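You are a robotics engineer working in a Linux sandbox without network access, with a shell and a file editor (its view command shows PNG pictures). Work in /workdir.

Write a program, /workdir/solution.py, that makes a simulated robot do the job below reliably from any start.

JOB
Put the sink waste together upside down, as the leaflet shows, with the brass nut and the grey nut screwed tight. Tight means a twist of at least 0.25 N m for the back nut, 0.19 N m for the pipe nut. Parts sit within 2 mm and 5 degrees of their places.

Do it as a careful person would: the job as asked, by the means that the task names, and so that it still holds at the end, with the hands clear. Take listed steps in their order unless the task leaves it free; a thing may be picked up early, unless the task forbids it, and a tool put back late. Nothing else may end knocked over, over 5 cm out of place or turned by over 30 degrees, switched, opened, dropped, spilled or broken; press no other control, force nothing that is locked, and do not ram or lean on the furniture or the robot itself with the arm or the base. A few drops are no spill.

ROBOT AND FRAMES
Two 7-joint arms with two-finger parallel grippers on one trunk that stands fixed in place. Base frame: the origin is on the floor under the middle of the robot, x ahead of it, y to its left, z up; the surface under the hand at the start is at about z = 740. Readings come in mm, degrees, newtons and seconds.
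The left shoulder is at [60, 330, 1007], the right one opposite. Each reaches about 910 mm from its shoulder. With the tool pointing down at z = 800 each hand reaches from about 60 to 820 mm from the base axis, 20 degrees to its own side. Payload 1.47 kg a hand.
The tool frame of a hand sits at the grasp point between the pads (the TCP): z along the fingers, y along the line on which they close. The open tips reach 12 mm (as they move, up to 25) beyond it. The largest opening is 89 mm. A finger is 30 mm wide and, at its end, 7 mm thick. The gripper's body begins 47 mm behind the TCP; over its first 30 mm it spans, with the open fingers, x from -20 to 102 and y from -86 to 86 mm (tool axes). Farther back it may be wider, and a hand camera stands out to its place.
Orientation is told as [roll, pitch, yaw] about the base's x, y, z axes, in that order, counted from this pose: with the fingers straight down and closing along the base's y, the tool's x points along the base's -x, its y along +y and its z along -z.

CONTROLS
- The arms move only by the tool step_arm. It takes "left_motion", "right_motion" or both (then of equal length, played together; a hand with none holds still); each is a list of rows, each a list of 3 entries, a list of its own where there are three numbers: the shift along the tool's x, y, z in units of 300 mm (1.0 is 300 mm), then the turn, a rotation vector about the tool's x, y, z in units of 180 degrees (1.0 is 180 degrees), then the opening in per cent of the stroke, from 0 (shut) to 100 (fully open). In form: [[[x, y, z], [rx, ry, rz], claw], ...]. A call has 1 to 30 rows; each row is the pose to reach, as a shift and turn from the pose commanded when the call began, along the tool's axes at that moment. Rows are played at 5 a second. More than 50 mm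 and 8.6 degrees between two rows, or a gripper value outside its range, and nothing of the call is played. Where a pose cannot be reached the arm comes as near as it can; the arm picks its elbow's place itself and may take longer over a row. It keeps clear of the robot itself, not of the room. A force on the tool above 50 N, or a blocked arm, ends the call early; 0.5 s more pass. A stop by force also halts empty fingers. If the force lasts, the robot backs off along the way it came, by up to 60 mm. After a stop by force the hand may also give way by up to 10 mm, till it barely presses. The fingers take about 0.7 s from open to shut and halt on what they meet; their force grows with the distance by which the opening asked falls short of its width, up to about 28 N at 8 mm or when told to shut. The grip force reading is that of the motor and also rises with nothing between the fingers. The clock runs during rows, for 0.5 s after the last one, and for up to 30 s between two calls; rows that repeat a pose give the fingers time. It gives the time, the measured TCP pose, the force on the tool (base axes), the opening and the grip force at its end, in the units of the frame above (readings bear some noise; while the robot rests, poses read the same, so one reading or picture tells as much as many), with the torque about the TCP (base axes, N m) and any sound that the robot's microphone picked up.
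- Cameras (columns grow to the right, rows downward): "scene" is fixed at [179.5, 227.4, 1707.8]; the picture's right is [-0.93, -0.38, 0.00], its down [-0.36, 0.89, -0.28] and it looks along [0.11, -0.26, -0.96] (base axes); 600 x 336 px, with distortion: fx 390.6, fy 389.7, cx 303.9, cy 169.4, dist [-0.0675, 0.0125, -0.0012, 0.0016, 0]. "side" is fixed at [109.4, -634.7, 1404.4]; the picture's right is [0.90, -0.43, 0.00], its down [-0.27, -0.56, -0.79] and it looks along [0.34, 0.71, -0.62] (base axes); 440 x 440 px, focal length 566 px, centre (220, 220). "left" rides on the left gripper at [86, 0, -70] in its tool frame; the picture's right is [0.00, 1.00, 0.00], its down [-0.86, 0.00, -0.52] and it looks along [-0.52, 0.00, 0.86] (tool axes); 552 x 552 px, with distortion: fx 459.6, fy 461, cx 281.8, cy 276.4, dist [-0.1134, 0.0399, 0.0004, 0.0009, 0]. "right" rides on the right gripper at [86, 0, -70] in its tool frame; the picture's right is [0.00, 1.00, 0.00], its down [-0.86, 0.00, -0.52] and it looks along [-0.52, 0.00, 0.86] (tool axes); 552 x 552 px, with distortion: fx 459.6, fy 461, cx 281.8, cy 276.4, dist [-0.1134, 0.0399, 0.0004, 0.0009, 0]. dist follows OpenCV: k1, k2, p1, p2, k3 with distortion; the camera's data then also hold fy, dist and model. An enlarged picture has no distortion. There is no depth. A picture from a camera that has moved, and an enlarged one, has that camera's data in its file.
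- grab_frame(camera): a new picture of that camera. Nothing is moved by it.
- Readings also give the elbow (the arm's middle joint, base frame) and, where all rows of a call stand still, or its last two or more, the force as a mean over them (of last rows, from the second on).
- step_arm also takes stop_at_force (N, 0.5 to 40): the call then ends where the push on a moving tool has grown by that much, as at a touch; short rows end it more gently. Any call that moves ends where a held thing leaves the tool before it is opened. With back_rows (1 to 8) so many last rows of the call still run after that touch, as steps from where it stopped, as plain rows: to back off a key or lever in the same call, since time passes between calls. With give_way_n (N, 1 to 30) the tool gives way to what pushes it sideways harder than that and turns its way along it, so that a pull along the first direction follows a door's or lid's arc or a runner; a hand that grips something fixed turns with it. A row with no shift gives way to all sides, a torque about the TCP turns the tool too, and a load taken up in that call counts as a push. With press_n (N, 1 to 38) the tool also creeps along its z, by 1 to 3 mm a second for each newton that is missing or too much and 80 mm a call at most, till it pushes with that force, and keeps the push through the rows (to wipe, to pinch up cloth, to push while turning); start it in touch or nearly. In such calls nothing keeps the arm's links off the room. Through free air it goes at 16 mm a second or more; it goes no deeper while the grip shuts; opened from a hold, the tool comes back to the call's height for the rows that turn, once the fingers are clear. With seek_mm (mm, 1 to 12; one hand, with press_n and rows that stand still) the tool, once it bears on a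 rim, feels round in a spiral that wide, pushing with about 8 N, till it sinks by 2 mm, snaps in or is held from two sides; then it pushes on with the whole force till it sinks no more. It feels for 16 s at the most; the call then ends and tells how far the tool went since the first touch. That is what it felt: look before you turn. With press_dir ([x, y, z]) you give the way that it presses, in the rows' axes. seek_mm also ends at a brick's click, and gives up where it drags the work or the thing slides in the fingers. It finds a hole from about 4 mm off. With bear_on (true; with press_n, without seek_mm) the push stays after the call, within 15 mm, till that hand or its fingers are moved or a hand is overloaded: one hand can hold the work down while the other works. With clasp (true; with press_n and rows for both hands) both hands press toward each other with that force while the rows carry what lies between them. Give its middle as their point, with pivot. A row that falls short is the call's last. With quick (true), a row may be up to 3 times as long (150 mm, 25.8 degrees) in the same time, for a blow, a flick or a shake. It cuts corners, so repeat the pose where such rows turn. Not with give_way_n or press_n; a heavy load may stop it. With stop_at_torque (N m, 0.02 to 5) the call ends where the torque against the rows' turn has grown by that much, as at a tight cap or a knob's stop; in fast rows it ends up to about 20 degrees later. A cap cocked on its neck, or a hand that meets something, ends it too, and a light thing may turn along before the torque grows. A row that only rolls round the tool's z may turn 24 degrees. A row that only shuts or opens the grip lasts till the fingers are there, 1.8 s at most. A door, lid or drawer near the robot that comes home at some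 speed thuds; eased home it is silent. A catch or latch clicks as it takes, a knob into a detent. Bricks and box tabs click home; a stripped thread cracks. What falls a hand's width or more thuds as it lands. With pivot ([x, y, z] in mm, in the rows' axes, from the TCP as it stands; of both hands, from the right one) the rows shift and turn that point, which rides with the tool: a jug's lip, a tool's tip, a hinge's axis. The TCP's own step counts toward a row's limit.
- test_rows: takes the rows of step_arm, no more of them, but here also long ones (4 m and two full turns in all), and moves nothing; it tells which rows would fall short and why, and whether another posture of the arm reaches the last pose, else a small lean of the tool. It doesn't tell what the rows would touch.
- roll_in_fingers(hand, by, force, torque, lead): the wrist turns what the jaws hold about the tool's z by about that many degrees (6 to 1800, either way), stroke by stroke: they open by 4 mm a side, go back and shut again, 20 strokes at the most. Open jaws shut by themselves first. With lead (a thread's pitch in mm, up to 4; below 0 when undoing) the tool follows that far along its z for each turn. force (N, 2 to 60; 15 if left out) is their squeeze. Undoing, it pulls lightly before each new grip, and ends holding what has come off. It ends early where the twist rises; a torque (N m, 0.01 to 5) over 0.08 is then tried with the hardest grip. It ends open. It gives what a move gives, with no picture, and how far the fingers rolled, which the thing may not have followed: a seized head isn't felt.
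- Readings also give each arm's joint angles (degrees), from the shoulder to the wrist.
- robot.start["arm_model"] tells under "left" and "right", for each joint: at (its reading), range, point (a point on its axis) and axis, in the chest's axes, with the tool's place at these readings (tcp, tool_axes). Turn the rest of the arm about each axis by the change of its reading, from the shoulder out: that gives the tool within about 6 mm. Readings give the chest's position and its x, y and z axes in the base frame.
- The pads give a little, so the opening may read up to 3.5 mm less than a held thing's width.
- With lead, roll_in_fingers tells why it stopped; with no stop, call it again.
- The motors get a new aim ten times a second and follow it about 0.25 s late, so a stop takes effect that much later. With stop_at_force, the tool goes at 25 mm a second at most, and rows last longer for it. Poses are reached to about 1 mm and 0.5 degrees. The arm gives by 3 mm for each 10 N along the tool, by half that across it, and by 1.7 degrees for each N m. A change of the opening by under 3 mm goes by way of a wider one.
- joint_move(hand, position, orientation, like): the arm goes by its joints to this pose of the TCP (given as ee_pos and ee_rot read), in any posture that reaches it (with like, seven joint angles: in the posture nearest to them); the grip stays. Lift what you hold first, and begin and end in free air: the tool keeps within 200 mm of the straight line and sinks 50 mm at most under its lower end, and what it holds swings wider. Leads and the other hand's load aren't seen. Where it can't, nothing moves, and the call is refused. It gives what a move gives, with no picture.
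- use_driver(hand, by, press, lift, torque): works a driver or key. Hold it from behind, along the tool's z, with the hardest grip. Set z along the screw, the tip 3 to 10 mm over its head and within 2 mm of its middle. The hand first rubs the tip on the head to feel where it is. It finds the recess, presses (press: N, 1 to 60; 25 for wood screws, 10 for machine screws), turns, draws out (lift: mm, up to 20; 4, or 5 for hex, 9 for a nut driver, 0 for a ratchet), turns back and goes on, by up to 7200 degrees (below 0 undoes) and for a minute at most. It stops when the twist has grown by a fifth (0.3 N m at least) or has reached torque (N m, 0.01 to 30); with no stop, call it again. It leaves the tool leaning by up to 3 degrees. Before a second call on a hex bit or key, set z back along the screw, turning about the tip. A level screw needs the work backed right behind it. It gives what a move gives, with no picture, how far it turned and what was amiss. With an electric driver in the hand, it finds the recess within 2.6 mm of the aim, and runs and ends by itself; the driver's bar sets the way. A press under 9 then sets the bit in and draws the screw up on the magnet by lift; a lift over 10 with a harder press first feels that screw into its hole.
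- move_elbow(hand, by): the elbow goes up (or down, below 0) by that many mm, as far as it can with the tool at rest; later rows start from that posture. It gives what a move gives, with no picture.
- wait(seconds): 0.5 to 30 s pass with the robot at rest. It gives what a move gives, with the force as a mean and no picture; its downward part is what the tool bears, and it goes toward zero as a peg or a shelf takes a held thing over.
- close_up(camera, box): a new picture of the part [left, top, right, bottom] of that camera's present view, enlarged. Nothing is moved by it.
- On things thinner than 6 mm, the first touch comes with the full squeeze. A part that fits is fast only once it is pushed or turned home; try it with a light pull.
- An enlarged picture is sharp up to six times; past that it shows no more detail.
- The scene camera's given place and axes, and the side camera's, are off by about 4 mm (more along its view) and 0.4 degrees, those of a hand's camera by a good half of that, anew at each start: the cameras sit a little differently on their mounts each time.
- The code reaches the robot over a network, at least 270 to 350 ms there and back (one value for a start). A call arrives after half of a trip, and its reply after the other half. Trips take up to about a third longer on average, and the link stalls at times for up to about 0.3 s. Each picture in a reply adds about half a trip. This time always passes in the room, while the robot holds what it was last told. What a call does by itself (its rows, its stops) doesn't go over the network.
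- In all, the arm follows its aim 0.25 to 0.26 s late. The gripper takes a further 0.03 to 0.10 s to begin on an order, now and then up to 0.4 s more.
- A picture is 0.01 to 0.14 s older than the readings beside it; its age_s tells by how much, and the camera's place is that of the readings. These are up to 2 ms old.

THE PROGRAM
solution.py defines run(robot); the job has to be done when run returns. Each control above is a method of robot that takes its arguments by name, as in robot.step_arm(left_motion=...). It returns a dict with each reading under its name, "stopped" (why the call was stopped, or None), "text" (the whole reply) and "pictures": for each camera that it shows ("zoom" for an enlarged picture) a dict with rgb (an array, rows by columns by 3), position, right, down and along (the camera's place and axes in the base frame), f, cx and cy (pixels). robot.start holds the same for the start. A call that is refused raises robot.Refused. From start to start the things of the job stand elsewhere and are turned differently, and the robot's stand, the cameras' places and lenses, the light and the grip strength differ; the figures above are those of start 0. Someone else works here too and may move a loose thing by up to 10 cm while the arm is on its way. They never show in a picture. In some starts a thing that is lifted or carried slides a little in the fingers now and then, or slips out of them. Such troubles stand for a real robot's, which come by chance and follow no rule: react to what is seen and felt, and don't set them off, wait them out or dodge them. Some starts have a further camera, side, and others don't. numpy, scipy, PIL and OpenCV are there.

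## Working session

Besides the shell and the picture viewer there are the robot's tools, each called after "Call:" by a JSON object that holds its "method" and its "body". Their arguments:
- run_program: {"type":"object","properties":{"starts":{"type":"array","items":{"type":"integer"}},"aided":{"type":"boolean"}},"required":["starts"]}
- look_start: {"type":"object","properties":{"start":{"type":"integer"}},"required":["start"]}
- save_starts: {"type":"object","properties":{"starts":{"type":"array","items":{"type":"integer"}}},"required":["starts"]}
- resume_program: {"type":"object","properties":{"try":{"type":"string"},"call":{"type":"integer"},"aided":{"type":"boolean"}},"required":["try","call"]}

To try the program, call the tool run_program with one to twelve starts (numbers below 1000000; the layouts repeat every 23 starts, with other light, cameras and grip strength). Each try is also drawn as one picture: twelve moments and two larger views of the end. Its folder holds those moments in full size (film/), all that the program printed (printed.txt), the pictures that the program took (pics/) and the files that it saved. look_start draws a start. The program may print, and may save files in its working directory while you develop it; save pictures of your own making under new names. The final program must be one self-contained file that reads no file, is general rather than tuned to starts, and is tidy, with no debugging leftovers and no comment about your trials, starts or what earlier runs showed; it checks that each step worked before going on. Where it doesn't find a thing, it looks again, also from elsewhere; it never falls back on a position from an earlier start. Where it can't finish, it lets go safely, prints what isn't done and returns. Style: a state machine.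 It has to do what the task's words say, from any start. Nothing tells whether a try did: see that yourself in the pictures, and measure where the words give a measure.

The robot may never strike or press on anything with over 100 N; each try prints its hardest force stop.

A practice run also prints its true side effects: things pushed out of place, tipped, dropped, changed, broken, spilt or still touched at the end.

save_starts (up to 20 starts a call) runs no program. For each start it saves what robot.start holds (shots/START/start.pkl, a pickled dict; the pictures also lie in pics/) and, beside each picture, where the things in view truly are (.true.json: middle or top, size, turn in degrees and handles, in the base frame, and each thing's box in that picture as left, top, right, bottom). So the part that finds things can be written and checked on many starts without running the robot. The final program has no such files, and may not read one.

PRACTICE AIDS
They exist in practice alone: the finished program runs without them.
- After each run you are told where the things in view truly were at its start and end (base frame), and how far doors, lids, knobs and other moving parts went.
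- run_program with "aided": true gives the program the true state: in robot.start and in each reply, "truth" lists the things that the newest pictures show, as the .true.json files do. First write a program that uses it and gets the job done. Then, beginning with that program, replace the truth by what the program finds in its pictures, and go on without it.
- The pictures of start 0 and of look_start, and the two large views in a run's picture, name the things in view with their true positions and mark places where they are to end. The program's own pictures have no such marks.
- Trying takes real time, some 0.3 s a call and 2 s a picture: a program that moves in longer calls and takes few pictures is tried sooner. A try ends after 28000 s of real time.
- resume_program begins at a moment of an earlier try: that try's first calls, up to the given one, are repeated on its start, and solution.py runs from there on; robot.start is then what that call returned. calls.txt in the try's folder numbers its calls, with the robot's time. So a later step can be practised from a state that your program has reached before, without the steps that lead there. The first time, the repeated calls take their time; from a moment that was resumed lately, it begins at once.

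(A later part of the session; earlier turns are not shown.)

```bash
cd /workdir; cat src/a_geom.py src/b_model.py
```

```text
"""Puts the sink waste together upside down, in the order of the leaflet.

Lengths are in mm, angles in degrees, forces in N and torques in N m.
"""
import math
from collections import namedtuple

import cv2
import numpy as np
from scipy.spatial.transform import Rotation

# ---------------------------------------------------------------- geometry

UP = np.array([0.0, 0.0, 1.0])
FINGERS_DOWN = np.diag([-1.0, 1.0, -1.0])


def unit(v):
    return v / np.maximum(np.linalg.norm(v, axis=-1, keepdims=True), 1e-9)


def turn(vector):
    """Matrix of a rotation vector in degrees."""
    return cv2.Rodrigues(np.radians(vector, dtype=float))[0]


def cross(a, b):
    return np.array([a[1] * b[2] - a[2] * b[1], a[2] * b[0] - a[0] * b[2], a[0] * b[1] - a[1] * b[0]])


def rotvec(matrix):
    return Rotation.from_matrix(matrix).as_rotvec(degrees=True)


def angle_between(a, b):
    return math.degrees(math.atan2(math.hypot(*cross(a, b)), a @ b))


def swing(a, b):
    """The shortest rotation that takes direction a to direction b."""
    normal = cross(a, b) + 1e-9 * cross(a, [0.6, 0.8, 0])
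    return turn(normal * angle_between(a, b) / max(math.hypot(*normal), 1e-15))


def heading(degrees):
    return np.array([np.cos(np.radians(degrees)), np.sin(np.radians(degrees)), 0.0])


def azimuth(v):
    return np.degrees(np.arctan2(v[1], v[0]))


def wrap(degrees):
    return (degrees + 180) % 360 - 180


def flat(v):
    return np.array([v[0], v[1], 0.0])


def tool_axes(yaw, pitch=0.0):
    """Fingers down, turned by yaw; a pitch above 0 brings the camera on top."""
    return turn(UP * yaw) @ turn([0, pitch, 0]) @ FINGERS_DOWN


class Pose(namedtuple('Pose', 'p R')):
    """A place and axes. For a round part, p is the middle of its foot and z its axis."""

    @staticmethod
    def along(foot, axis=UP):
        return Pose(np.array(foot, float), swing(UP, axis))

    @property
    def z(self):
        return self.R[:, 2]

    def __matmul__(self, other):
        return Pose(self.p + self.R @ other.p, self.R @ other.R)

    def inverse(self):
        return Pose(-self.R.T @ self.p, self.R.T)

    def to_world(self, points):
        return points @ self.R.T + self.p

    def to_local(self, points):
        return (points - self.p) @ self.R

    def shifted(self, by):
        return Pose(self.p + by, self.R)

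    def turned(self, vector, about):
        R = turn(vector)
        return Pose(about + R @ (self.p - about), R @ self.R)


# ---------------------------------------------------------------- the parts

class Part:
    """A round part, given by its section: (radius, height) corners, anticlockwise.

    colour is the middle and the spread of (log red/green, log blue/green, log brightness);
    grip is the radius that the pads take and the height of the fingertips above the foot.
    """

    def __init__(self, name, section, colour, grip, faint=()):
        self.name = name
        self.section = np.array(section, float)
        self.colour = np.array(colour, float)
        self.grip_radius, self.grip_height = grip
        self.radius, self.height = self.section.max(0)
        self.rims = np.delete(self.section, list(faint), 0)
        self.faces = [(a, b) for a, b in zip(self.section, np.roll(self.section, -1, 0))
                      if np.linalg.norm(b - a) > 1.9]
        mask = np.zeros((int(self.height * 10) + 21, int(self.radius * 10) + 21), np.uint8)
        cv2.fillPoly(mask, [np.round(self.section * 10 + [0, 10]).astype(np.int32)], 1)
        self.solid = cv2.erode(mask, np.ones((5, 5), np.uint8)) > 0
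        self.sketches = {}

    def middle(self, pose):
        return pose.p + pose.z * self.height / 2

    def centred(self, middle, axis):
        return Pose.along(middle - axis * self.height / 2, axis)

    def lowest(self, pose):
        """The height of the part's lowest point."""
        r, z = self.section.T
        return pose.p[2] + (z * pose.z[2] - r * np.hypot(*pose.z[:2])).min()

    def hides(self, points, eye):
        """Which points the part hides from the eye (all in the part's own frame)."""
        reach = np.r_[np.arange(0.4, 4, 0.4), np.arange(4, 2 * self.radius + self.height, 1.2)]
        ray = unit(eye - points)
        ahead = (([0, 0, self.height / 2] - points) * ray).sum(1) - np.hypot(self.radius, self.height / 2)
        start = points + ray * np.maximum(ahead, 0)[:, None]
        x, y, z = (start[:, k, None] + ray[:, k, None] * reach for k in range(3))
        i = np.clip(z * 10 + 10.5, 0, self.solid.shape[0] - 1).astype(int)
        j = np.minimum(np.hypot(x, y) * 10 + 0.5, self.solid.shape[1] - 1).astype(int)
        return self.solid[i, j].any(1)

    def edges(self, eye, spacing):
        """Points and tangents of the rims and outlines that the eye sees."""
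        points, tangents = [], []
        for r, z in self.rims:
            t = np.linspace(0, 2 * np.pi, int(2 * np.pi * r / spacing), endpoint=False) + z
            points.append(np.c_[r * np.cos(t), r * np.sin(t), z + 0 * t])
            tangents.append(np.c_[-np.sin(t), np.cos(t), 0 * t])
        for a, b in self.faces:
            dr, dz = unit(b - a)
            if dz < 0.8:
                continue
            cosine = (dz * a[0] + dr * (eye[2] - a[1])) / (dz * np.hypot(*eye[:2]) + 1e-6)
            if abs(cosine) < 0.9:
                r, z = np.linspace(a, b, int(2 * (b[1] - a[1]) / spacing) + 3)[1:-1].T
                for t in np.arctan2(eye[1], eye[0]) + np.arccos(cosine) * np.array([-1, 1]):
                    points.append(np.c_[r * np.cos(t), r * np.sin(t), z])
                    tangents.append(np.tile([dr * np.cos(t), dr * np.sin(t), dz], (len(r), 1)))
        points, tangents = np.vstack(points), np.vstack(tangents)
        seen = ~self.hides(points, eye)
        return points[seen], tangents[seen]

    def surface(self, spacing):
        """Points spread over the part's faces, with their normals."""
        points, normals = [], []
        for a, b in self.faces:
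            dr, dz = unit(b - a)
            count = int(np.linalg.norm(b - a) / spacing) + 1
            for r, z in a + (b - a) * (np.arange(count)[:, None] + 0.5) / count:
                t = np.linspace(0, 2 * np.pi, int(2 * np.pi * r / spacing), endpoint=False) + z
                points.append(np.c_[r * np.cos(t), r * np.sin(t), z + 0 * t])
                normals.append(np.c_[dz * np.cos(t), dz * np.sin(t), 0 * t - dr])
        return np.vstack(points), np.vstack(normals)

    def sketch(self, pose, eye):
        """A few edge points, their tangents and a few face points, as the eye sees the part."""
        towards = eye - self.middle(pose)
        slant = 4 * round(angle_between(pose.z, towards) / 4)
        if slant not in self.sketches:
            far = turn([0, slant, 0]) @ UP * 300 + [0, 0, self.height / 2]
            points, tangents = self.edges(far, 5.0)
            faces, normals = self.surface(5.0)
            faces = faces[((unit(far - faces) * normals).sum(1) > 0.3) & ~self.hides(faces, far)]
            some = np.linspace(0, len(points) - 1, 90).astype(int)
            self.sketches[slant] = points[some], tangents[some], faces[np.linspace(0, len(faces) - 1, 40).astype(int)]
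        side = unit(cross(pose.z, towards + 1e-3 * pose.R[:, 0]))
        axes = np.array([cross(side, pose.z), side, pose.z])
        points, tangents, faces = self.sketches[slant]
        return pose.p + points @ axes, tangents @ axes, pose.p + faces @ axes


def washer(thickness):
    return [(26.4, 0), (33.5, 0), (34, .5), (34, thickness - .5), (33.5, thickness), (26.4, thickness),
            (25.6, thickness - .8), (25.6, .8)]


CHROME = (-0.02, 0.09, 4.8), (0.15, 0.13, 0.8)
BLACK = (-0.04, 0.11, 4.05), (0.1, 0.1, 0.3)
RED = (0.69, -0.13, 5.1), (0.15, 0.15, 0.5)
BRASS = (0.22, -0.8, 4.7), (0.15, 0.3, 0.8)
BLUE = (-0.6, 0.6, 5.0), (0.2, 0.15, 0.7)
WHITE = (-0.04, 0.07, 5.2), (0.12, 0.12, 0.5)
GREY = (-0.1, 0.16, 4.75), (0.13, 0.12, 0.5)
GREEN = (-0.75, -0.24, 4.7), (0.25, 0.14, 0.6)

WASTE = Part('sink waste', [
    (20, 0), (36.5, 0), (37, .5), (37, 2.5), (36.5, 3), (24.5, 3), (24.5, 12), (25, 12), (25, 25.2), (24.2, 26),
    (20.3, 26), (20.3, 34), (21, 34), (21, 45.2), (20.15, 46), (17.15, 46), (16.25, 45.1), (16.25, 26), (20, 26)],
    CHROME, (25, 12), faint=(0, 1, 6, 7, 11, 12, 18))
RUBBER = Part('rubber washer', washer(5), BLACK, (34, 0.5))
FIBRE = Part('fibre washer', washer(4), RED, (34, 0.5))
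BACK_NUT = Part('back nut', [
    (26.4, 0), (33.5, 0), (34, .5), (34, 2), (33.5, 2.5), (30.5, 2.5), (30.5, 14.5), (30.2, 15), (26.4, 15),
    (25.4, 14), (25.4, 1)], BRASS, (31, 5.5), faint=(5, 6))
SEAL = Part('collar seal', [
    (12.9, 0), (15.3, 0), (15.9, .6), (15.9, 7), (19.8, 7), (20.3, 7.5), (20.3, 14.5), (19.8, 15), (13.7, 15),
    (12.9, 14.2)], BLUE, (20.3, 9))
PIPE = Part('tail pipe', [
    (10.2, 0), (11.9, 0), (12.5, .6), (12.5, 7), (20, 7), (20.3, 7.4), (20.3, 9.6), (20, 10), (16, 10), (16, 94.5),
    (15.5, 95), (13.7, 95), (13, 94.2), (13, 10), (9.5, 10), (9.5, .7)], WHITE, (16, 65), faint=(13, 14))
PIPE_NUT = Part('pipe nut', [
    (22.3, 0), (26.2, 0), (26.5, .5), (26.5, 25.5), (26.2, 26), (17.2, 26), (16.4, 25.2), (16.4, 23), (21.5, 23),
    (21.5, .8)], GREY, (26.5, 18), faint=(1, 3))
TRAP_NUT = Part('trap nut', [
    (17.2, 0), (26.2, 0), (26.5, .5), (26.5, 19.5), (26.2, 20), (22.4, 20), (21.55, 19.2), (21.55, 3), (17.2, 3),
    (16.4, 2.2), (16.4, .8)], WHITE, (26.5, 14), faint=(1, 3))
CONE = Part('cone seal', [(17, 0), (20.3, 0), (20.9, .6), (20.9, 8), (19.05, 14), (16.25, 14), (16.25, .8)],
            GREEN, (20.9, 3.5), faint=(1, 3))
PARTS = [WASTE, RUBBER, FIBRE, BACK_NUT, SEAL, PIPE, PIPE_NUT, TRAP_NUT, CONE]

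# ---------------------------------------------------------------- the hand

FULL_GAP = 89.0
CAMERA = Pose(np.array([86.0, 0, -70]), np.array([[0, -0.855, -0.518], [1, 0, 0], [0, -0.518, 0.855]]))


def tip_reach(gap):
    """How far the fingertips reach beyond the TCP."""
    return np.sqrt(55 ** 2 - (gap / 2 - 8) ** 2) - 30


def finger_boxes(gap):
    """Lower and upper corners, in the tool's frame, of boxes round the two fingers."""
    tip, boxes = tip_reach(gap), []
    for front, back, inner, outer in ((0, 5, 0, 9), (5, 40, 0, 14), (40, 52, 0, 26), (52, 85, 0, 42)):
        for y in (gap / 2 + np.array([inner, outer]), -gap / 2 - np.array([outer, inner])):
            boxes.append([(-15.5, y[0], tip - back), (15.5, y[1], tip - front)])
    return np.array(boxes)
```

```bash
cd /workdir; cat src/c_vision.py
```

```text
# ---------------------------------------------------------------- pictures

class View:
    """A picture from a hand's camera, with the pose of the camera and of the fingers before it."""

    def __init__(self, picture, hand, gap, mount):
        self.rgb = picture['rgb']
        self.tones = np.sqrt(self.rgb.astype(np.float32) + 4) * 16
        axes = Rotation.from_matrix(np.c_[picture['right'], picture['down'], picture['along']]).as_matrix()
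        self.camera = hand @ mount @ hand.inverse() @ Pose(np.array(picture['position'], float), axes)
        self.eye = self.camera.p
        self.hand, self.fingers = hand, finger_boxes(gap)
        self.focal = np.array([picture['f'], picture.get('fy', picture['f'])], float)
        self.centre = np.array([picture['cx'], picture['cy']], float)
        self.distortion = picture.get('dist', np.zeros(5))
        self.plans = {}

    def project(self, points):
        q = self.camera.to_local(points)
        x, y = np.moveaxis(q[..., :2] / np.maximum(q[..., 2:], 1.0), -1, 0)
        k1, k2, p1, p2, k3 = self.distortion
        r2 = np.minimum(x * x + y * y, 1.5)
        gain = 1 + r2 * (k1 + r2 * (k2 + r2 * k3))
        return np.stack([x * gain + 2 * p1 * x * y + p2 * (r2 + 2 * x * x),
                         y * gain + p1 * (r2 + 2 * y * y) + 2 * p2 * x * y], -1) * self.focal + self.centre

    def scale(self, point):
        """Pixels per mm at a point."""
        return self.focal[0] / max(self.camera.to_local(point)[2], 20.0)

    def shows(self, points, others=()):
        """Which points are in the picture and hidden neither by the fingers nor by the other parts."""
        pixels = self.project(points)
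        seen = ((pixels > 2) & (pixels < np.array(self.rgb.shape[1::-1]) - 3)).all(-1)
        eye = self.hand.to_local(self.eye)
        rays = self.hand.to_local(points) - eye + 1e-6
        for low, high in self.fingers:
            a, b = (low - 0.8 - eye) / rays, (high + 0.8 - eye) / rays
            seen &= np.minimum(a, b).max(-1) > np.minimum(np.maximum(a, b).min(-1), 1.0)
        for part, pose in others:
            seen[seen] = ~part.hides(pose.to_local(points[seen]), pose.to_local(self.eye))
        return seen

    def sample(self, image, pixels):
        pixels = pixels.astype(np.float32)
        return cv2.remap(image, pixels[..., 0], pixels[..., 1], cv2.INTER_LINEAR, borderMode=cv2.BORDER_REPLICATE)

    def plan(self, level):
        """The picture laid on the level plane at that height, in cells of 2 mm.

        Gives the cells' places, their colours, which of them are seen and the edges in 8 directions.
        """
        if level not in self.plans:
            drop = self.eye[2] - level
            middle = self.eye + self.camera.z * drop / max(-self.camera.z[2], 0.5)
            steps = np.arange(-2 * int(0.4 * drop + 25), 2 * int(0.4 * drop + 25))
            grid = np.dstack(np.meshgrid(middle[0] + steps, middle[1] + steps, [level])).astype(np.float32)
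            pixels = self.project(grid)
            blur = max(0.4 * self.scale(middle), 0.3)
            tones = cv2.GaussianBlur(self.sample(cv2.GaussianBlur(self.tones, None, blur), pixels), None, 0.6)
            dx, dy = (cv2.Sobel(tones, cv2.CV_32F, k, 1 - k, scale=0.125) for k in (1, 0))
            xx, yy, xy = (dx * dx).sum(2), (dy * dy).sum(2), (dx * dy).sum(2)
            weight = 1 / (xx + yy + 36)
            cells = grid[::2, ::2]
            seen = self.shows(cells)
            edges = []
            for twice in np.arange(8) * np.pi / 4:
                along = ((yy - xx) * np.cos(twice) - 2 * xy * np.sin(twice)) * weight
                edges.append(cv2.dilate(np.maximum(along, 0).astype(np.float32) ** 3, np.ones((3, 3)))[::2, ::2] * seen)
            edges = np.array(edges)
            self.plans[level] = cells, self.sample(self.rgb, pixels[::2, ::2]), seen, edges - np.roll(edges, 4, 0) / 2
        return self.plans[level]


def shades(rgb):
    r, g, b = np.moveaxis(np.log(rgb.astype(np.float32) + 6), -1, 0)
    return np.stack([r - g, b - g, np.maximum(np.maximum(r, g), b)], -1)


def likeness(part, rgb):
    """From 0 to 1: how well these colours suit the part."""
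    return 1 / (1 + ((((shades(rgb) - part.colour[0]) / part.colour[1]) ** 2).sum(-1) / 2) ** 2)


def measure(view, part, pose, span, others):
    """Looks across each edge of the part for edges in the picture, up to span mm away.

    Gives their offsets in mm, their strengths, and the change of offset with a shift of each point.
    """
    points, tangents = part.edges(pose.to_local(view.eye), 2.0)
    points, tangents = pose.to_world(points), tangents @ pose.R.T
    seen = view.shows(points, others)
    points, tangents = points[seen], tangents[seen]
    if len(points) < 20:
        return None
    scale, pixels = view.scale(part.middle(pose)), view.project(points)
    along = unit(view.project(points + 0.1 * tangents) - pixels)
    normal = along[:, ::-1] * [-1, 1]
    step = 0.5 if span * scale < 12 else 1.0
    reach = np.ceil(span * scale / step) + 4
    offsets = np.arange(-reach, reach + 1) * step
    lines = pixels[:, None] + offsets[:, None] * normal[:, None]
    profile = sum(view.sample(view.tones, lines + k * scale * along[:, None]) for k in (-0.6, -0.2, 0.2, 0.6)) / 4
    profile = cv2.GaussianBlur(profile, (5, 1), 0.5 / step, sigmaY=0.01)
    slope = np.linalg.norm(profile[:, 2:] - profile[:, :-2], axis=2) / (2 * step)
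    before, here, after = slope[:, :-2], slope[:, 1:-1], slope[:, 2:]
    peak = (here > before) & (here >= after)
    where = (offsets[2:-2] + peak * step / 2 * (before - after) / np.minimum(before - 2 * here + after, -1e-6)) / scale
    strength = peak * here ** 2 / (here ** 2 + 25)
    best = np.argsort(-strength, axis=1)[:, :6]
    change = np.stack([((view.project(points + 0.1 * e) - pixels) * normal).sum(1) for e in np.eye(3)], 1)
    sector = (np.round(np.arctan2(along[:, 1], along[:, 0]) * 6 / np.pi) % 6).astype(int)
    share = 1 / np.sqrt(np.bincount(sector)[sector] / len(sector))
    return (np.take_along_axis(where, best, 1), np.take_along_axis(strength, best, 1), change / (0.1 * scale),
            points, share / share.mean())


def fit(views, part, pose, spans=(4, 2.5, 1.5, 1), others=(), upright=False):
    """Moves the part until its edges lie on those of the pictures. Gives the pose and a score from 0 to 1."""
    for span in spans:
        found = [m for m in (measure(view, part, pose, span, others) for view in views) if m]
        if not found:
            return pose, 0.0
        where, strength, change, points, share = map(np.concatenate, zip(*found))
        middle = part.middle(pose)
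        tilts = np.cross(points - middle, change) @ pose.R[:, :2] / 25
        jacobian = np.c_[change, tilts * (not upright)]
        damping = np.eye(5) * len(points) * 1e-4 * span ** 3
        move = np.zeros(5)
        for sigma in np.geomspace(span / 2, max(0.15, span / 8), 12):
            error = where - (jacobian @ move)[:, None]
            weight = strength * np.exp(-0.5 * (error / sigma) ** 2)
            normal = (jacobian.T * weight.sum(1)) @ jacobian + damping
            move += np.linalg.solve(normal, jacobian.T @ (weight * error).sum(1) - damping @ move)
        pose = part.centred(middle + move[:3], turn(np.degrees(pose.R[:, :2] @ move[3:] / 25)) @ pose.z)
    sigma = max(0.25, 0.6 / views[0].scale(middle))
    return pose, ((strength * np.exp(-0.5 * (error / sigma) ** 2)).max(1) * share).mean()


def colour_match(view, part, pose, others=()):
    """How well the colour suits the part, and the share of the part that is in sight."""
    faces = part.sketch(pose, view.eye)[2]
    seen = view.shows(faces, others)
    if not seen.any():
        return 0.0, 0.0
    return likeness(part, view.sample(view.rgb, view.project(faces[seen])[None])).mean(), seen.mean()


def leaning(*tilts):
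    """Axes all round, for pairs of a tilt and a count."""
    return [turn(heading(a) * tilt) @ UP for tilt, count in tilts for a in np.arange(count) * 360 / count]


STANDING = leaning((0, 1))
PROPPED = leaning((0, 1), (13, 6), (26, 12))
LYING = leaning((93, 48))


def search(view, part, axes, ground, count=3):
    """The places in a picture that look most like the part resting with one of these axes."""
    rise = -part.lowest(part.centred(np.zeros(3), axes[0]))
    level = 5 * round((ground + rise) / 5)
    cells, rgb, seen, edges = view.plan(level)
    size, rim = int(np.clip(750 / rise, 16, 40)), 45
    layers = np.concatenate([edges / 90, (likeness(part, rgb) * seen)[None] / 60]).astype(np.float32)
    layers = np.pad(layers, ((0, 0), (rim, rim + size), (rim, rim + size)))
    windows = np.lib.stride_tricks.sliding_window_view(layers, (size, size), (1, 2))
    busy = cv2.blur(np.maximum(edges, 0).max(0), (35, 35)) * cv2.blur(likeness(part, rgb) * seen, (35, 35))
    hits = []
    for i in range(0, len(cells), size):
        for j in range(0, len(cells), size):
            if busy[i:i + size, j:j + size].max() < 0.004:
                continue
            corner, best = cells[i, j], (0,)
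            middle = corner + [size, size, 0]
            for axis in axes:
                points, tangents, faces = part.sketch(part.centred(middle, axis), view.eye)
                rays = np.vstack([points, faces, points + tangents]) - view.eye
                marks = (view.eye + rays * (level - view.eye[2]) / rays[:, 2:] - middle)[:, :2]
                run = marks[130:] - marks[:90]
                layer = np.r_[np.round(np.arctan2(run[:, 1], run[:, 0]) * 8 / np.pi).astype(int) % 8, [8] * 40]
                dj, di = np.clip(np.round(marks[:130] / 2), -rim, rim).astype(int).T + rim
                score = windows[layer, i + di, j + dj].sum(0)
                if score.max() > best[0]:
                    down, right = np.unravel_index(score.argmax(), score.shape)
                    best = score.max(), corner + [2 * right, 2 * down, 0], axis
            if best[0] > 0:
                hits.append(best)
    chosen = []
    for _, middle, axis in sorted(hits, key=lambda hit: -hit[0]):
        if len(chosen) < count and all(np.linalg.norm(middle - part.middle(pose)) > 12 for pose in chosen):
            chosen.append(part.centred(middle, axis))
    return chosen


def solve_mount(sightings):
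    """The small shift and turn of a hand's camera that brings its sightings of one point together.

    Each sighting is a pose of the hand and the point as seen from there. Gives the correction,
    in the tool's frame, and the largest miss across the line of sight that is left.
    """
    rows, values = [np.c_[np.diag([0.02] * 3 + [10.0] * 3), np.zeros((6, 3))]], [np.zeros(6)]
    for hand, point in sightings:
        sight = hand.to_local(point) - CAMERA.p
        weight = swing(UP, hand.R @ sight).T * [[1], [1], [0.08]]
        rows.append(weight @ np.c_[hand.R, hand.R @ np.cross(np.eye(3), sight).T, -np.eye(3)])
        values.append(-weight @ point)
    rows, values = np.vstack(rows), np.concatenate(values)
    x = np.linalg.lstsq(rows, values, rcond=None)[0]
    R = turn(np.degrees(x[3:6]))
    return Pose(CAMERA.p + x[:3] - R @ CAMERA.p, R), np.abs(rows @ x - values)[6:].max()


Sighting = namedtuple('Sighting', 'pose score')


def judge(views, part, pose, spans=(2.5, 1.5, 1), others=(), upright=False):
    """Fits the part in the pictures that show most of it; the score is for edges and colour together."""
    colours = [(view, *colour_match(view, part, pose, others)) for view in views]
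    views = [view for view, _, share in colours if share > 0.55]
    if not views:
        return Sighting(pose, 0.0)
    pose, score = fit(views, part, pose, spans, others, upright)
    return Sighting(pose, score * min(1.0, np.mean([colour_match(view, part, pose, others)[0] for view in views]) / 0.5))


def best(sightings):
    return max(sightings, key=lambda sighting: sighting.score)


def refine(views, part, pose, others=()):
    """Tries other tilts about the part's upper end, since a wrong tilt can fit its top rim."""
    if part is WASTE:
        return judge(views, part, pose, others=others, upright=True)
    level = abs(pose.z[2]) < 0.6
    rest = unit(flat(pose.z)) if level else UP * np.sign(pose.z[2])
    pivot = part.height * (0.5 if level else pose.z[2] > 0)
    axes = [pose.z, rest] + [swing(UP, rest) @ axis for axis in leaning((5 if part is PIPE else 18, 6))]
    tries = [judge(views, part, Pose.along(pose.p + (pose.z - axis) * pivot, axis), (3, 2), others) for axis in axes]
    tries.sort(key=lambda sighting: -sighting.score)
    return best(judge(views, part, sighting.pose, (2, 1.5, 1), others) for sighting in tries[:3])


def find(views, part, rests, ground, allowed):
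    """The best sighting of a part that rests in one of these ways, at a place that allowed accepts."""
    guesses = []
    for view in views:
        for axes in rests:
            guesses += [judge([view], part, pose, (3, 2), upright=part is WASTE)
                        for pose in search(view, part, axes, ground) if allowed(part, pose)]
    guesses.sort(key=lambda sighting: -sighting.score)
    tried, found = [], [Sighting(None, 0.0)]
    for guess in guesses:
        middle = part.middle(guess.pose)
        if guess.score < 0.15 or len(tried) == 4 or best(found).score > 0.62:
            break
        if all(np.linalg.norm(middle - at) > 12 or axis @ guess.pose.z < 0.5 for at, axis in tried):
            tried.append((middle, guess.pose.z))
            sighting = refine(views, part, guess.pose)
            if allowed(part, sighting.pose):
                found.append(sighting)
    return best(found)
```

```bash
cd /workdir; cat dev/arm0.py dev/collect.py dev/vlib.py dev/t5.py
```

```text
VERBOSE=False
import pickle
def tip_reach(gap):
    return np.sqrt(55 ** 2 - (gap / 2 - 8) ** 2) - 30
CAMERA = Pose(np.array([86.0, 0, -70]), np.array([[0, -0.855, -0.518], [1, 0, 0], [0, -0.518, 0.855]]))
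class Arm:
    def __init__(self, job, side):
        self.job, self.side, self.sign = job, side, 1 if side == 'left' else -1
        self.gap = 89
        self.shoulder = np.array([60, 330.0 * self.sign, 1007])
    def read(self, name):
        return np.array(self.job.readings[f'{self.side}_{name}'], float)
    @property
    def pose(self):
        return Pose(self.read('ee_pos'), Rotation.from_euler('xyz', self.read('ee_rot'), degrees=True).as_matrix() @ FINGERS_DOWN)
    def split(self, pose):
        lean = swing(-UP, pose.z)
        yaw = rotvec(lean.T @ pose.R @ FINGERS_DOWN)[2]
        middle = azimuth(pose.p - 250 * pose.z - self.shoulder) + 170 * self.sign
        return rotvec(lean), middle + wrap(yaw - middle), wrap(yaw - middle)
    def line(self, a, b, step=45):
        (la, ya, _), (lb, yb, _) = self.split(a), self.split(b)
        n = int(max(np.linalg.norm(b.p - a.p) / step, np.hypot(np.linalg.norm(lb - la), yb - ya) / 7.5)) + 1
        return [Pose(a.p + (b.p - a.p) * k, turn(la + (lb - la) * k) @ tool_axes(ya + (yb - ya) * k)) for k in np.arange(1, n + 1) / n]
    def rows(self, poses):
        back = self.pose.inverse()
        return [[list(q.p / 300), list(rotvec(q.R) / 180), min(100, self.gap / 0.89)] for q in (back @ pose for pose in poses)]
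    def call(self, name, **kw):
        r = getattr(self.job.robot, name)(**kw); self.job.readings = r
        h=self.side
        if VERBOSE: print(h,name,{k:v for k,v in kw.items() if 'motion' not in k},'t',r['t'],r[h+'_ee_pos'],r[h+'_ee_rot'],'F',r[h+'_contact_force'],'T',r[h+'_wrist_torque'],'gap',r[h+'_finger_gap'],'q',r[h+'_joint angles'],'stopped',r['stopped'])
        return r
    def move(self, *targets, hold=2, step=45, **kw):
        poses, last = [], self.pose
        for t in targets:
            poses += self.line(last, t, step); last = t
        poses += [last] * hold
        for k in range(0, len(poses), 18):
            r = self.call('step_arm', **{self.side + '_motion': self.rows(poses[k:k + 18])}, **kw)
            if r['stopped']: break
        e=self.pose.p-last.p
        if np.linalg.norm(e)>8: print('   SHORT',e.round(1),r['stopped'])
        return r
    def aim(self, point, R, dist, side=0):
        return Pose(point - R @ (CAMERA.p + CAMERA.R @ [side, 0, dist]), R)
class J: pass
def proj(pic,P):
    P=np.atleast_2d(P)-pic['position']
    x=P@pic['right'];y=P@pic['down'];z=P@pic['along']
    x=x/z;y=y/z
    if 'dist' in pic:
        k1,k2,p1,p2,k3=pic['dist'];r2=x*x+y*y;f=1+k1*r2+k2*r2*r2+k3*r2**3
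        x,y=x*f+2*p1*x*y+p2*(r2+2*x*x),y*f+p1*(r2+2*y*y)+2*p2*x*y
    return np.c_[pic['f']*x+pic['cx'],pic.get('fy',pic['f'])*y+pic['cy']]
def run(robot):
    j=J(); j.robot=robot; j.readings=robot.start
    A={s:Arm(j,s) for s in ('left','right')}
    T={}; data={}
    def grab(a,name,zoom=None,raw=True):
        if raw:
            r=robot.grab_frame(camera=a.side); pic=r['pictures'][a.side]; a.lens=pic
            for t in r['truth']: T[t['name']]=t
            data[name]=dict(pic=pic,pose=tuple(a.pose),side=a.side,gap=a.read('finger_gap'),truth=r['truth'])
        if zoom is not None:
            c=a.pose@CAMERA
            pic=dict(a.lens,position=c.p,right=c.R[:,0],down=c.R[:,1],along=c.R[:,2])
            P,half=zoom
            u,v=proj(pic,P)[0]; h=half*pic['f']/((P-c.p)@c.z)
            b=[int(max(0,u-h)),int(max(0,v-h)),int(min(551,u+h)),int(min(551,v+h))]
            r=robot.close_up(camera=a.side,box=b)
            data[name+'_zoom']=dict(pic=r['pictures']['zoom'],pose=tuple(a.pose),side=a.side,gap=a.read('finger_gap'),truth=r['truth'])
    for s,a in A.items():
        a.move(a.aim(np.array([460,175*a.sign,740.]),tool_axes(90*a.sign,31.2),400))
    for s,a in A.items(): grab(a,'high_'+s)
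    W=np.array(T['sink waste']['centre'],float)
    for s,a in sorted(A.items(),key=lambda k:-k[1].sign*W[1]):
        a.move(a.aim(np.array([W[0],W[1]+160*a.sign,740.]),tool_axes(90*a.sign,31.2),340))
    for s,a in A.items(): grab(a,'survey_'+s)
    park=lambda a: Pose(np.array([330,360*a.sign,1050.]),tool_axes(90*a.sign))
    A['right'].move(park(A['right']))
    for s,a in A.items():
        if s=='left':
            for k,dy in enumerate((40,-40)):
                a.move(Pose(np.array([W[0]-10,W[1]+dy,960]),turn([0,-22,0])@tool_axes(15))); grab(a,f'leaf{k}')
        for k,(yaw,pitch,d,off) in enumerate(((20,0,205,50),(65,0,300,-90),(110,31,230,0),(155,-14,250,0),(200,0,205,-50),(245,0,300,90))):
            a.move(a.aim(W,tool_axes(yaw*a.sign,pitch),d,off),hold=3); grab(a,f'cal_{s}{k}',(W,48),raw=False)
        for n in ['rubber washer','back nut','collar seal','tail pipe','pipe nut','trap nut','cone seal']:
            if n in T and (T[n]['centre'][1]>W[1])==(s=='left'):
                P=np.array(T[n]['centre'],float)
                a.move(Pose(np.r_[P[:2],880],tool_axes(90*a.sign)),hold=3); grab(a,'hover_'+n,(P,60))
        a.move(park(a))
    pickle.dump((data,T),open('data.pkl','wb'))
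import pickle,glob,sys,time,os
src=''.join(open(f).read() for f in sorted(glob.glob('/workdir/src/[a-c]_*.py')))
exec(src)
ID=Pose(np.zeros(3),np.eye(3))
def load(s):
    return pickle.load(open(glob.glob(f'/workdir/runs/01[567]_start{s}/data.pkl')[0],'rb'))
def mkview(e,mount=ID): return View(e['pic'],Pose(*e['pose']),float(e['gap']),mount)
BY={p.name:p for p in PARTS}
def overlay(view,items,up=2,fingers=False):
    im=cv2.resize(view.rgb,None,fx=up,fy=up,interpolation=cv2.INTER_CUBIC)
    for k,(part,pose) in enumerate(items):
        pts,_=part.edges(pose.to_local(view.eye),1.5); pts=pose.to_world(pts); pts=pts[view.shows(pts,items[:k]+items[k+1:])]
        for u,v in (view.project(pts)+.5)*up-.5: cv2.circle(im,(int(u*16),int(v*16)),14,(255,0,255),-1,cv2.LINE_AA,4)
    if fingers:
        for lo,hi in view.fingers:
            c=np.array([[x,y,z] for x in (lo[0],hi[0]) for y in (lo[1],hi[1]) for z in (lo[2],hi[2])])
            if view.camera.to_local(view.hand.to_world(c))[:,2].min()<5: continue
            h=cv2.convexHull((view.project(view.hand.to_world(c))*up).astype(np.int32)); cv2.polylines(im,[h],True,(255,255,0))
    return im
def imsave(f,ims,cols):
    h=max(i.shape[0] for i in ims);w=max(i.shape[1] for i in ims)
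    M=np.zeros((h*((len(ims)+cols-1)//cols),w*cols,3),np.uint8)
    for k,i in enumerate(ims): M[k//cols*h:k//cols*h+i.shape[0],k%cols*w:k%cols*w+i.shape[1]]=i
    cv2.imwrite(f,M[...,::-1])
exec(open('/workdir/dev/vlib.py').read())
from multiprocessing import Pool
cv2.setNumThreads(1)
np.set_printoptions(precision=2,suppress=True,linewidth=200)
M=pickle.load(open('/workdir/dev/mounts.pkl','rb'))
def job(s):
    d,T=load(s); out=[]
    vs=[mkview(d[k],Pose(*M[s][d[k]['side']])) for k in sys.argv[1].split(',')]
    W=np.array(T['sink waste']['centre'],float)
    for p in PARTS:
        t0=time.time()
        t=T[p.name]; c=np.array(t['centre'],float)
        fam=[STANDING] if p is WASTE else [STANDING,LYING] if p is PIPE else [PROPPED]
        ok=lambda part,pose: 734<part.lowest(pose)<762 and (part is WASTE or np.linalg.norm((part.middle(pose)-W)[:2])>50)
        r=find(vs,p,fam,746,ok); dt=time.time()-t0
        f=find(vs,p,fam,746,lambda part,pose: ok(part,pose) and np.linalg.norm(part.middle(pose)-c)>45)
        out.append((s,p.name,r.score,np.linalg.norm(p.middle(r.pose)-c) if r.pose else 99,abs(angle_between(r.pose.z,UP)-t['tilt']) if r.pose else 99,f.score,(p.middle(f.pose)-W,f.pose.z) if f.pose else None,dt))
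    return out
if __name__=='__main__':
    with Pool(2) as P: R=sum(P.map(job,range(46,69)),[])
    for p in PARTS:
        rs=[r for r in R if r[1]==p.name]; A=np.array([r[2:6]+r[7:] for r in rs])
        print(p.name,'score',np.percentile(A[:,0],[0,10,50]),'err',np.percentile(A[:,1],[50,90,100]),'tilt',np.percentile(A[:,2],[50,90,100]),'false',np.percentile(A[:,3],[50,90,100]),'t %.1f'%A[:,4].mean())
        for r in rs:
            if r[2]<0.48 or r[3]>3 or r[4]>4 or r[5]>0.42: print('     ',r[0],np.array(r[2:6]),r[6])
```

```bash
cd /workdir; cat dev/mont2.py dev/lay.py; python3 dev/lay.py; python3 dev/mont2.py view/m.png 4 480 high_left,high_right,survey_left,survey_right 57 61 55
```

```text
import pickle,sys,glob
from PIL import Image,ImageDraw
# usage: mont2.py out cols size key[,key] starts...
out,cols,S,keys=sys.argv[1],int(sys.argv[2]),int(sys.argv[3]),sys.argv[4].split(',')
ims=[]
for s in sys.argv[5:]:
    d,T=pickle.load(open(glob.glob(f'runs/01[567]_start{s}/data.pkl')[0],'rb'))
    for k in keys:
        im=Image.fromarray(d[k]['pic']['rgb']).resize((S,S),Image.LANCZOS); ImageDraw.Draw(im).text((3,3),f'{s} {k}',fill=(255,255,0)); ims.append(im)
M=Image.new('RGB',(S*cols,S*((len(ims)+cols-1)//cols)))
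for k,im in enumerate(ims): M.paste(im,(k%cols*S,k//cols*S))
M.save(out)
import json,glob,numpy as np
def things(s):
    th={}
    for f in glob.glob('shots/*/pics/*.true.json'):
        if int(f.split('/')[1])%23==s%23:
            for t in json.load(open(f))['things']: th[t['name']]=t
    return th
P=['rubber washer','fibre washer','back nut','collar seal','tail pipe','pipe nut','trap nut','cone seal']
if __name__=='__main__':
  for s in range(23):
    th=things(s); w=np.array(th['sink waste']['centre'])
    lf=th.get('leaflet',{'centre':w,'yaw':-90})
    out=f"{s:2d} W{w[:2].astype(int)} L{(np.array(lf['centre'])-w)[:2].astype(int)}y{lf['yaw']+90:.0f} "
    for n in P[2:]:
        if n in th:
            t=th[n]; d=np.array(t['centre'])-w
            out+=f"|{n[:4]} {d[0]:4.0f},{d[1]:4.0f}"+(f" t{t['tilt']:.0f}" if t.get('tilt',0)>2 else '')
        else: out+=f"|{n[:4]} ?"
    print(out)
  print(json.dumps(things(2)['leaflet'])); print(json.dumps(things(2)['tail pipe'])); print(things(2).keys())
 0 W[380 -10] L[287  -2]y-1 |back   45,  97|coll -144, 175|tail   -7,-170|pipe   99, -16|trap -133,-173|cone  -59, 103
 1 W[530 -60] L[0 0]y0 |back   45,  97|coll -131, 201|tail -141,-220|pipe -132,  38|trap   19,-102|cone -112, -64 t15
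 2 W[380 -10] L[300   1]y10 |back   45,  97|coll -109, -85 t21|tail  149,   1 t93|pipe -107,  41 t15|trap  -21,-138|cone -142,-200
 3 W[ 580 -110] L[274   8]y1 |back   45,  97|coll -107,  72 t25|tail  -89,-189|pipe -113, -31 t13|trap   90,  -1|cone  115,-192 t14
 4 W[380 -10] L[280 -36]y-5 |back   45,  97|coll  -97, -39|tail   84, -44|pipe -118,-166 t11|trap   88,-192|cone  -29,-152
 5 W[380 -10] L[263 -31]y2 |back    0,  95|coll  -84,  16|tail -151, -99|pipe  104, -87 t18|trap   36,-175|cone -111,-188 t16
 6 W[380  40] L[285   0]y8 |back -118,  15 t9|coll   53, 100|tail  144, -71 t93|pipe  -75,-113|trap   13,-197|cone  -70,-217
 7 W[430  40] L[266 -23]y-3 |back  105,  53 t13|coll  -86,  85|tail -162, -90 t94|pipe -122,-162 t10|trap   92,-203|cone    3,-119
 8 W[530 -60] L[276  -7]y2 |back   94,  13|coll -120, -35|tail -138,-196|pipe -134,  80|trap   85,-103|cone -125,-122
 9 W[380 -10] L[295  -2]y-13 |back  -87, -37|coll  -78,  93|tail  -16,-133|pipe -105,-161 t17|trap   74,-212|cone  -16,-200
10 W[430 -10] L[268 -21]y-2 |back   79,-105|coll  105,  64 t29|tail -154,-154 t94|pipe   78,-223|trap   -5,-193|cone -108,  23 t17
11 W[430  40] L[287 -16]y6 |back   45,  97|coll -124, -28|tail   -6,-171|pipe  -73, 103|trap -141,-133|cone  104,-207 t22
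12 W[380 -10] L[284   8]y4 |back   45,  97|coll  -50, 100|tail  -34,-182|pipe -111,-204 t14|trap   86, -18|cone  -90,  30
13 W[380 -10] L[272  -6]y-7 |back   45,  97|coll -140,  48|tail   -8,-101|pipe  -83, -57|trap -135,-197|cone  -12,-170
14 W[430  40] L[273  -4]y3 |back   45,  97|coll -141,  22|tail -146, -52|pipe  -26, -87|trap   69,-142|cone -138,-160
15 W[380 -10] L[256 -19]y0 |back -116,  63 t10|coll -150, 227|tail   98, -69|pipe -143,-222|trap   79,-156|cone -112, -63 t15
16 W[430 -10] L[296 -27]y-7 |back   45,  97|coll  113, -99 t17|tail  -92,-210|pipe  -93,-113|trap   79,-194|cone -135, -35
17 W[380  90] L[255 -20]y4 |back   45,  97|coll   82,   1|tail -121,-172|pipe -138,  14|trap  -21, -88|cone   21,-216
18 W[530 -60] L[0 0]y0 |back   45,  97|coll -134,  98|tail   84,-160|pipe  -16,-179|trap   96, -26|cone -111, -97 t15
19 W[430  90] L[283 -34]y-5 |back   61,  92|coll  -72,  24|tail   97,-185|pipe -106, -69 t17|trap  -36,  92|cone -141,-196
20 W[530 -60] L[0 0]y0 |back   45,  97|coll  -83, -60|tail   77,-168|pipe  -97,  30|trap  108,  19 t15|cone -142,-126
21 W[480 -10] L[275 -26]y4 |back   98, -10|coll   87,  65|tail   13,-113|pipe  -92,-178|trap   57,-203|cone -114,  73 t14
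22 W[430  40] L[274  -9]y-7 |back -110,  67 t11|coll  116,  76|tail -152, -22 t93|pipe  -84,-177|trap   24,-215|cone   99, -29
{"name": "leaflet", "centre": [680.0, -9.0, 873.0], "size": [420.0, 193.0, 265.0], "yaw": -80.0, "tilt": 0, "foot_top_z": [740.0, 1005.0], "box": [-10, 233, 282, 570]}
{"name": "tail pipe", "centre": [529.0, -9.0, 758.0], "size": [41.0, 41.0, 95.0], "yaw": -109.0, "tilt": 93, "foot_top_z": [731.0, 786.0], "box": [-10, 162, 47, 276]}
dict_keys(['rubber washer', 'fibre washer', 'collar seal', 'tail pipe', 'trap nut', 'cone seal', 'back nut', 'pipe nut', 'teal cloth', 'sink waste', 'parts board', 'leaflet', 'orange towel', 'linen tray', 'divider'])
```

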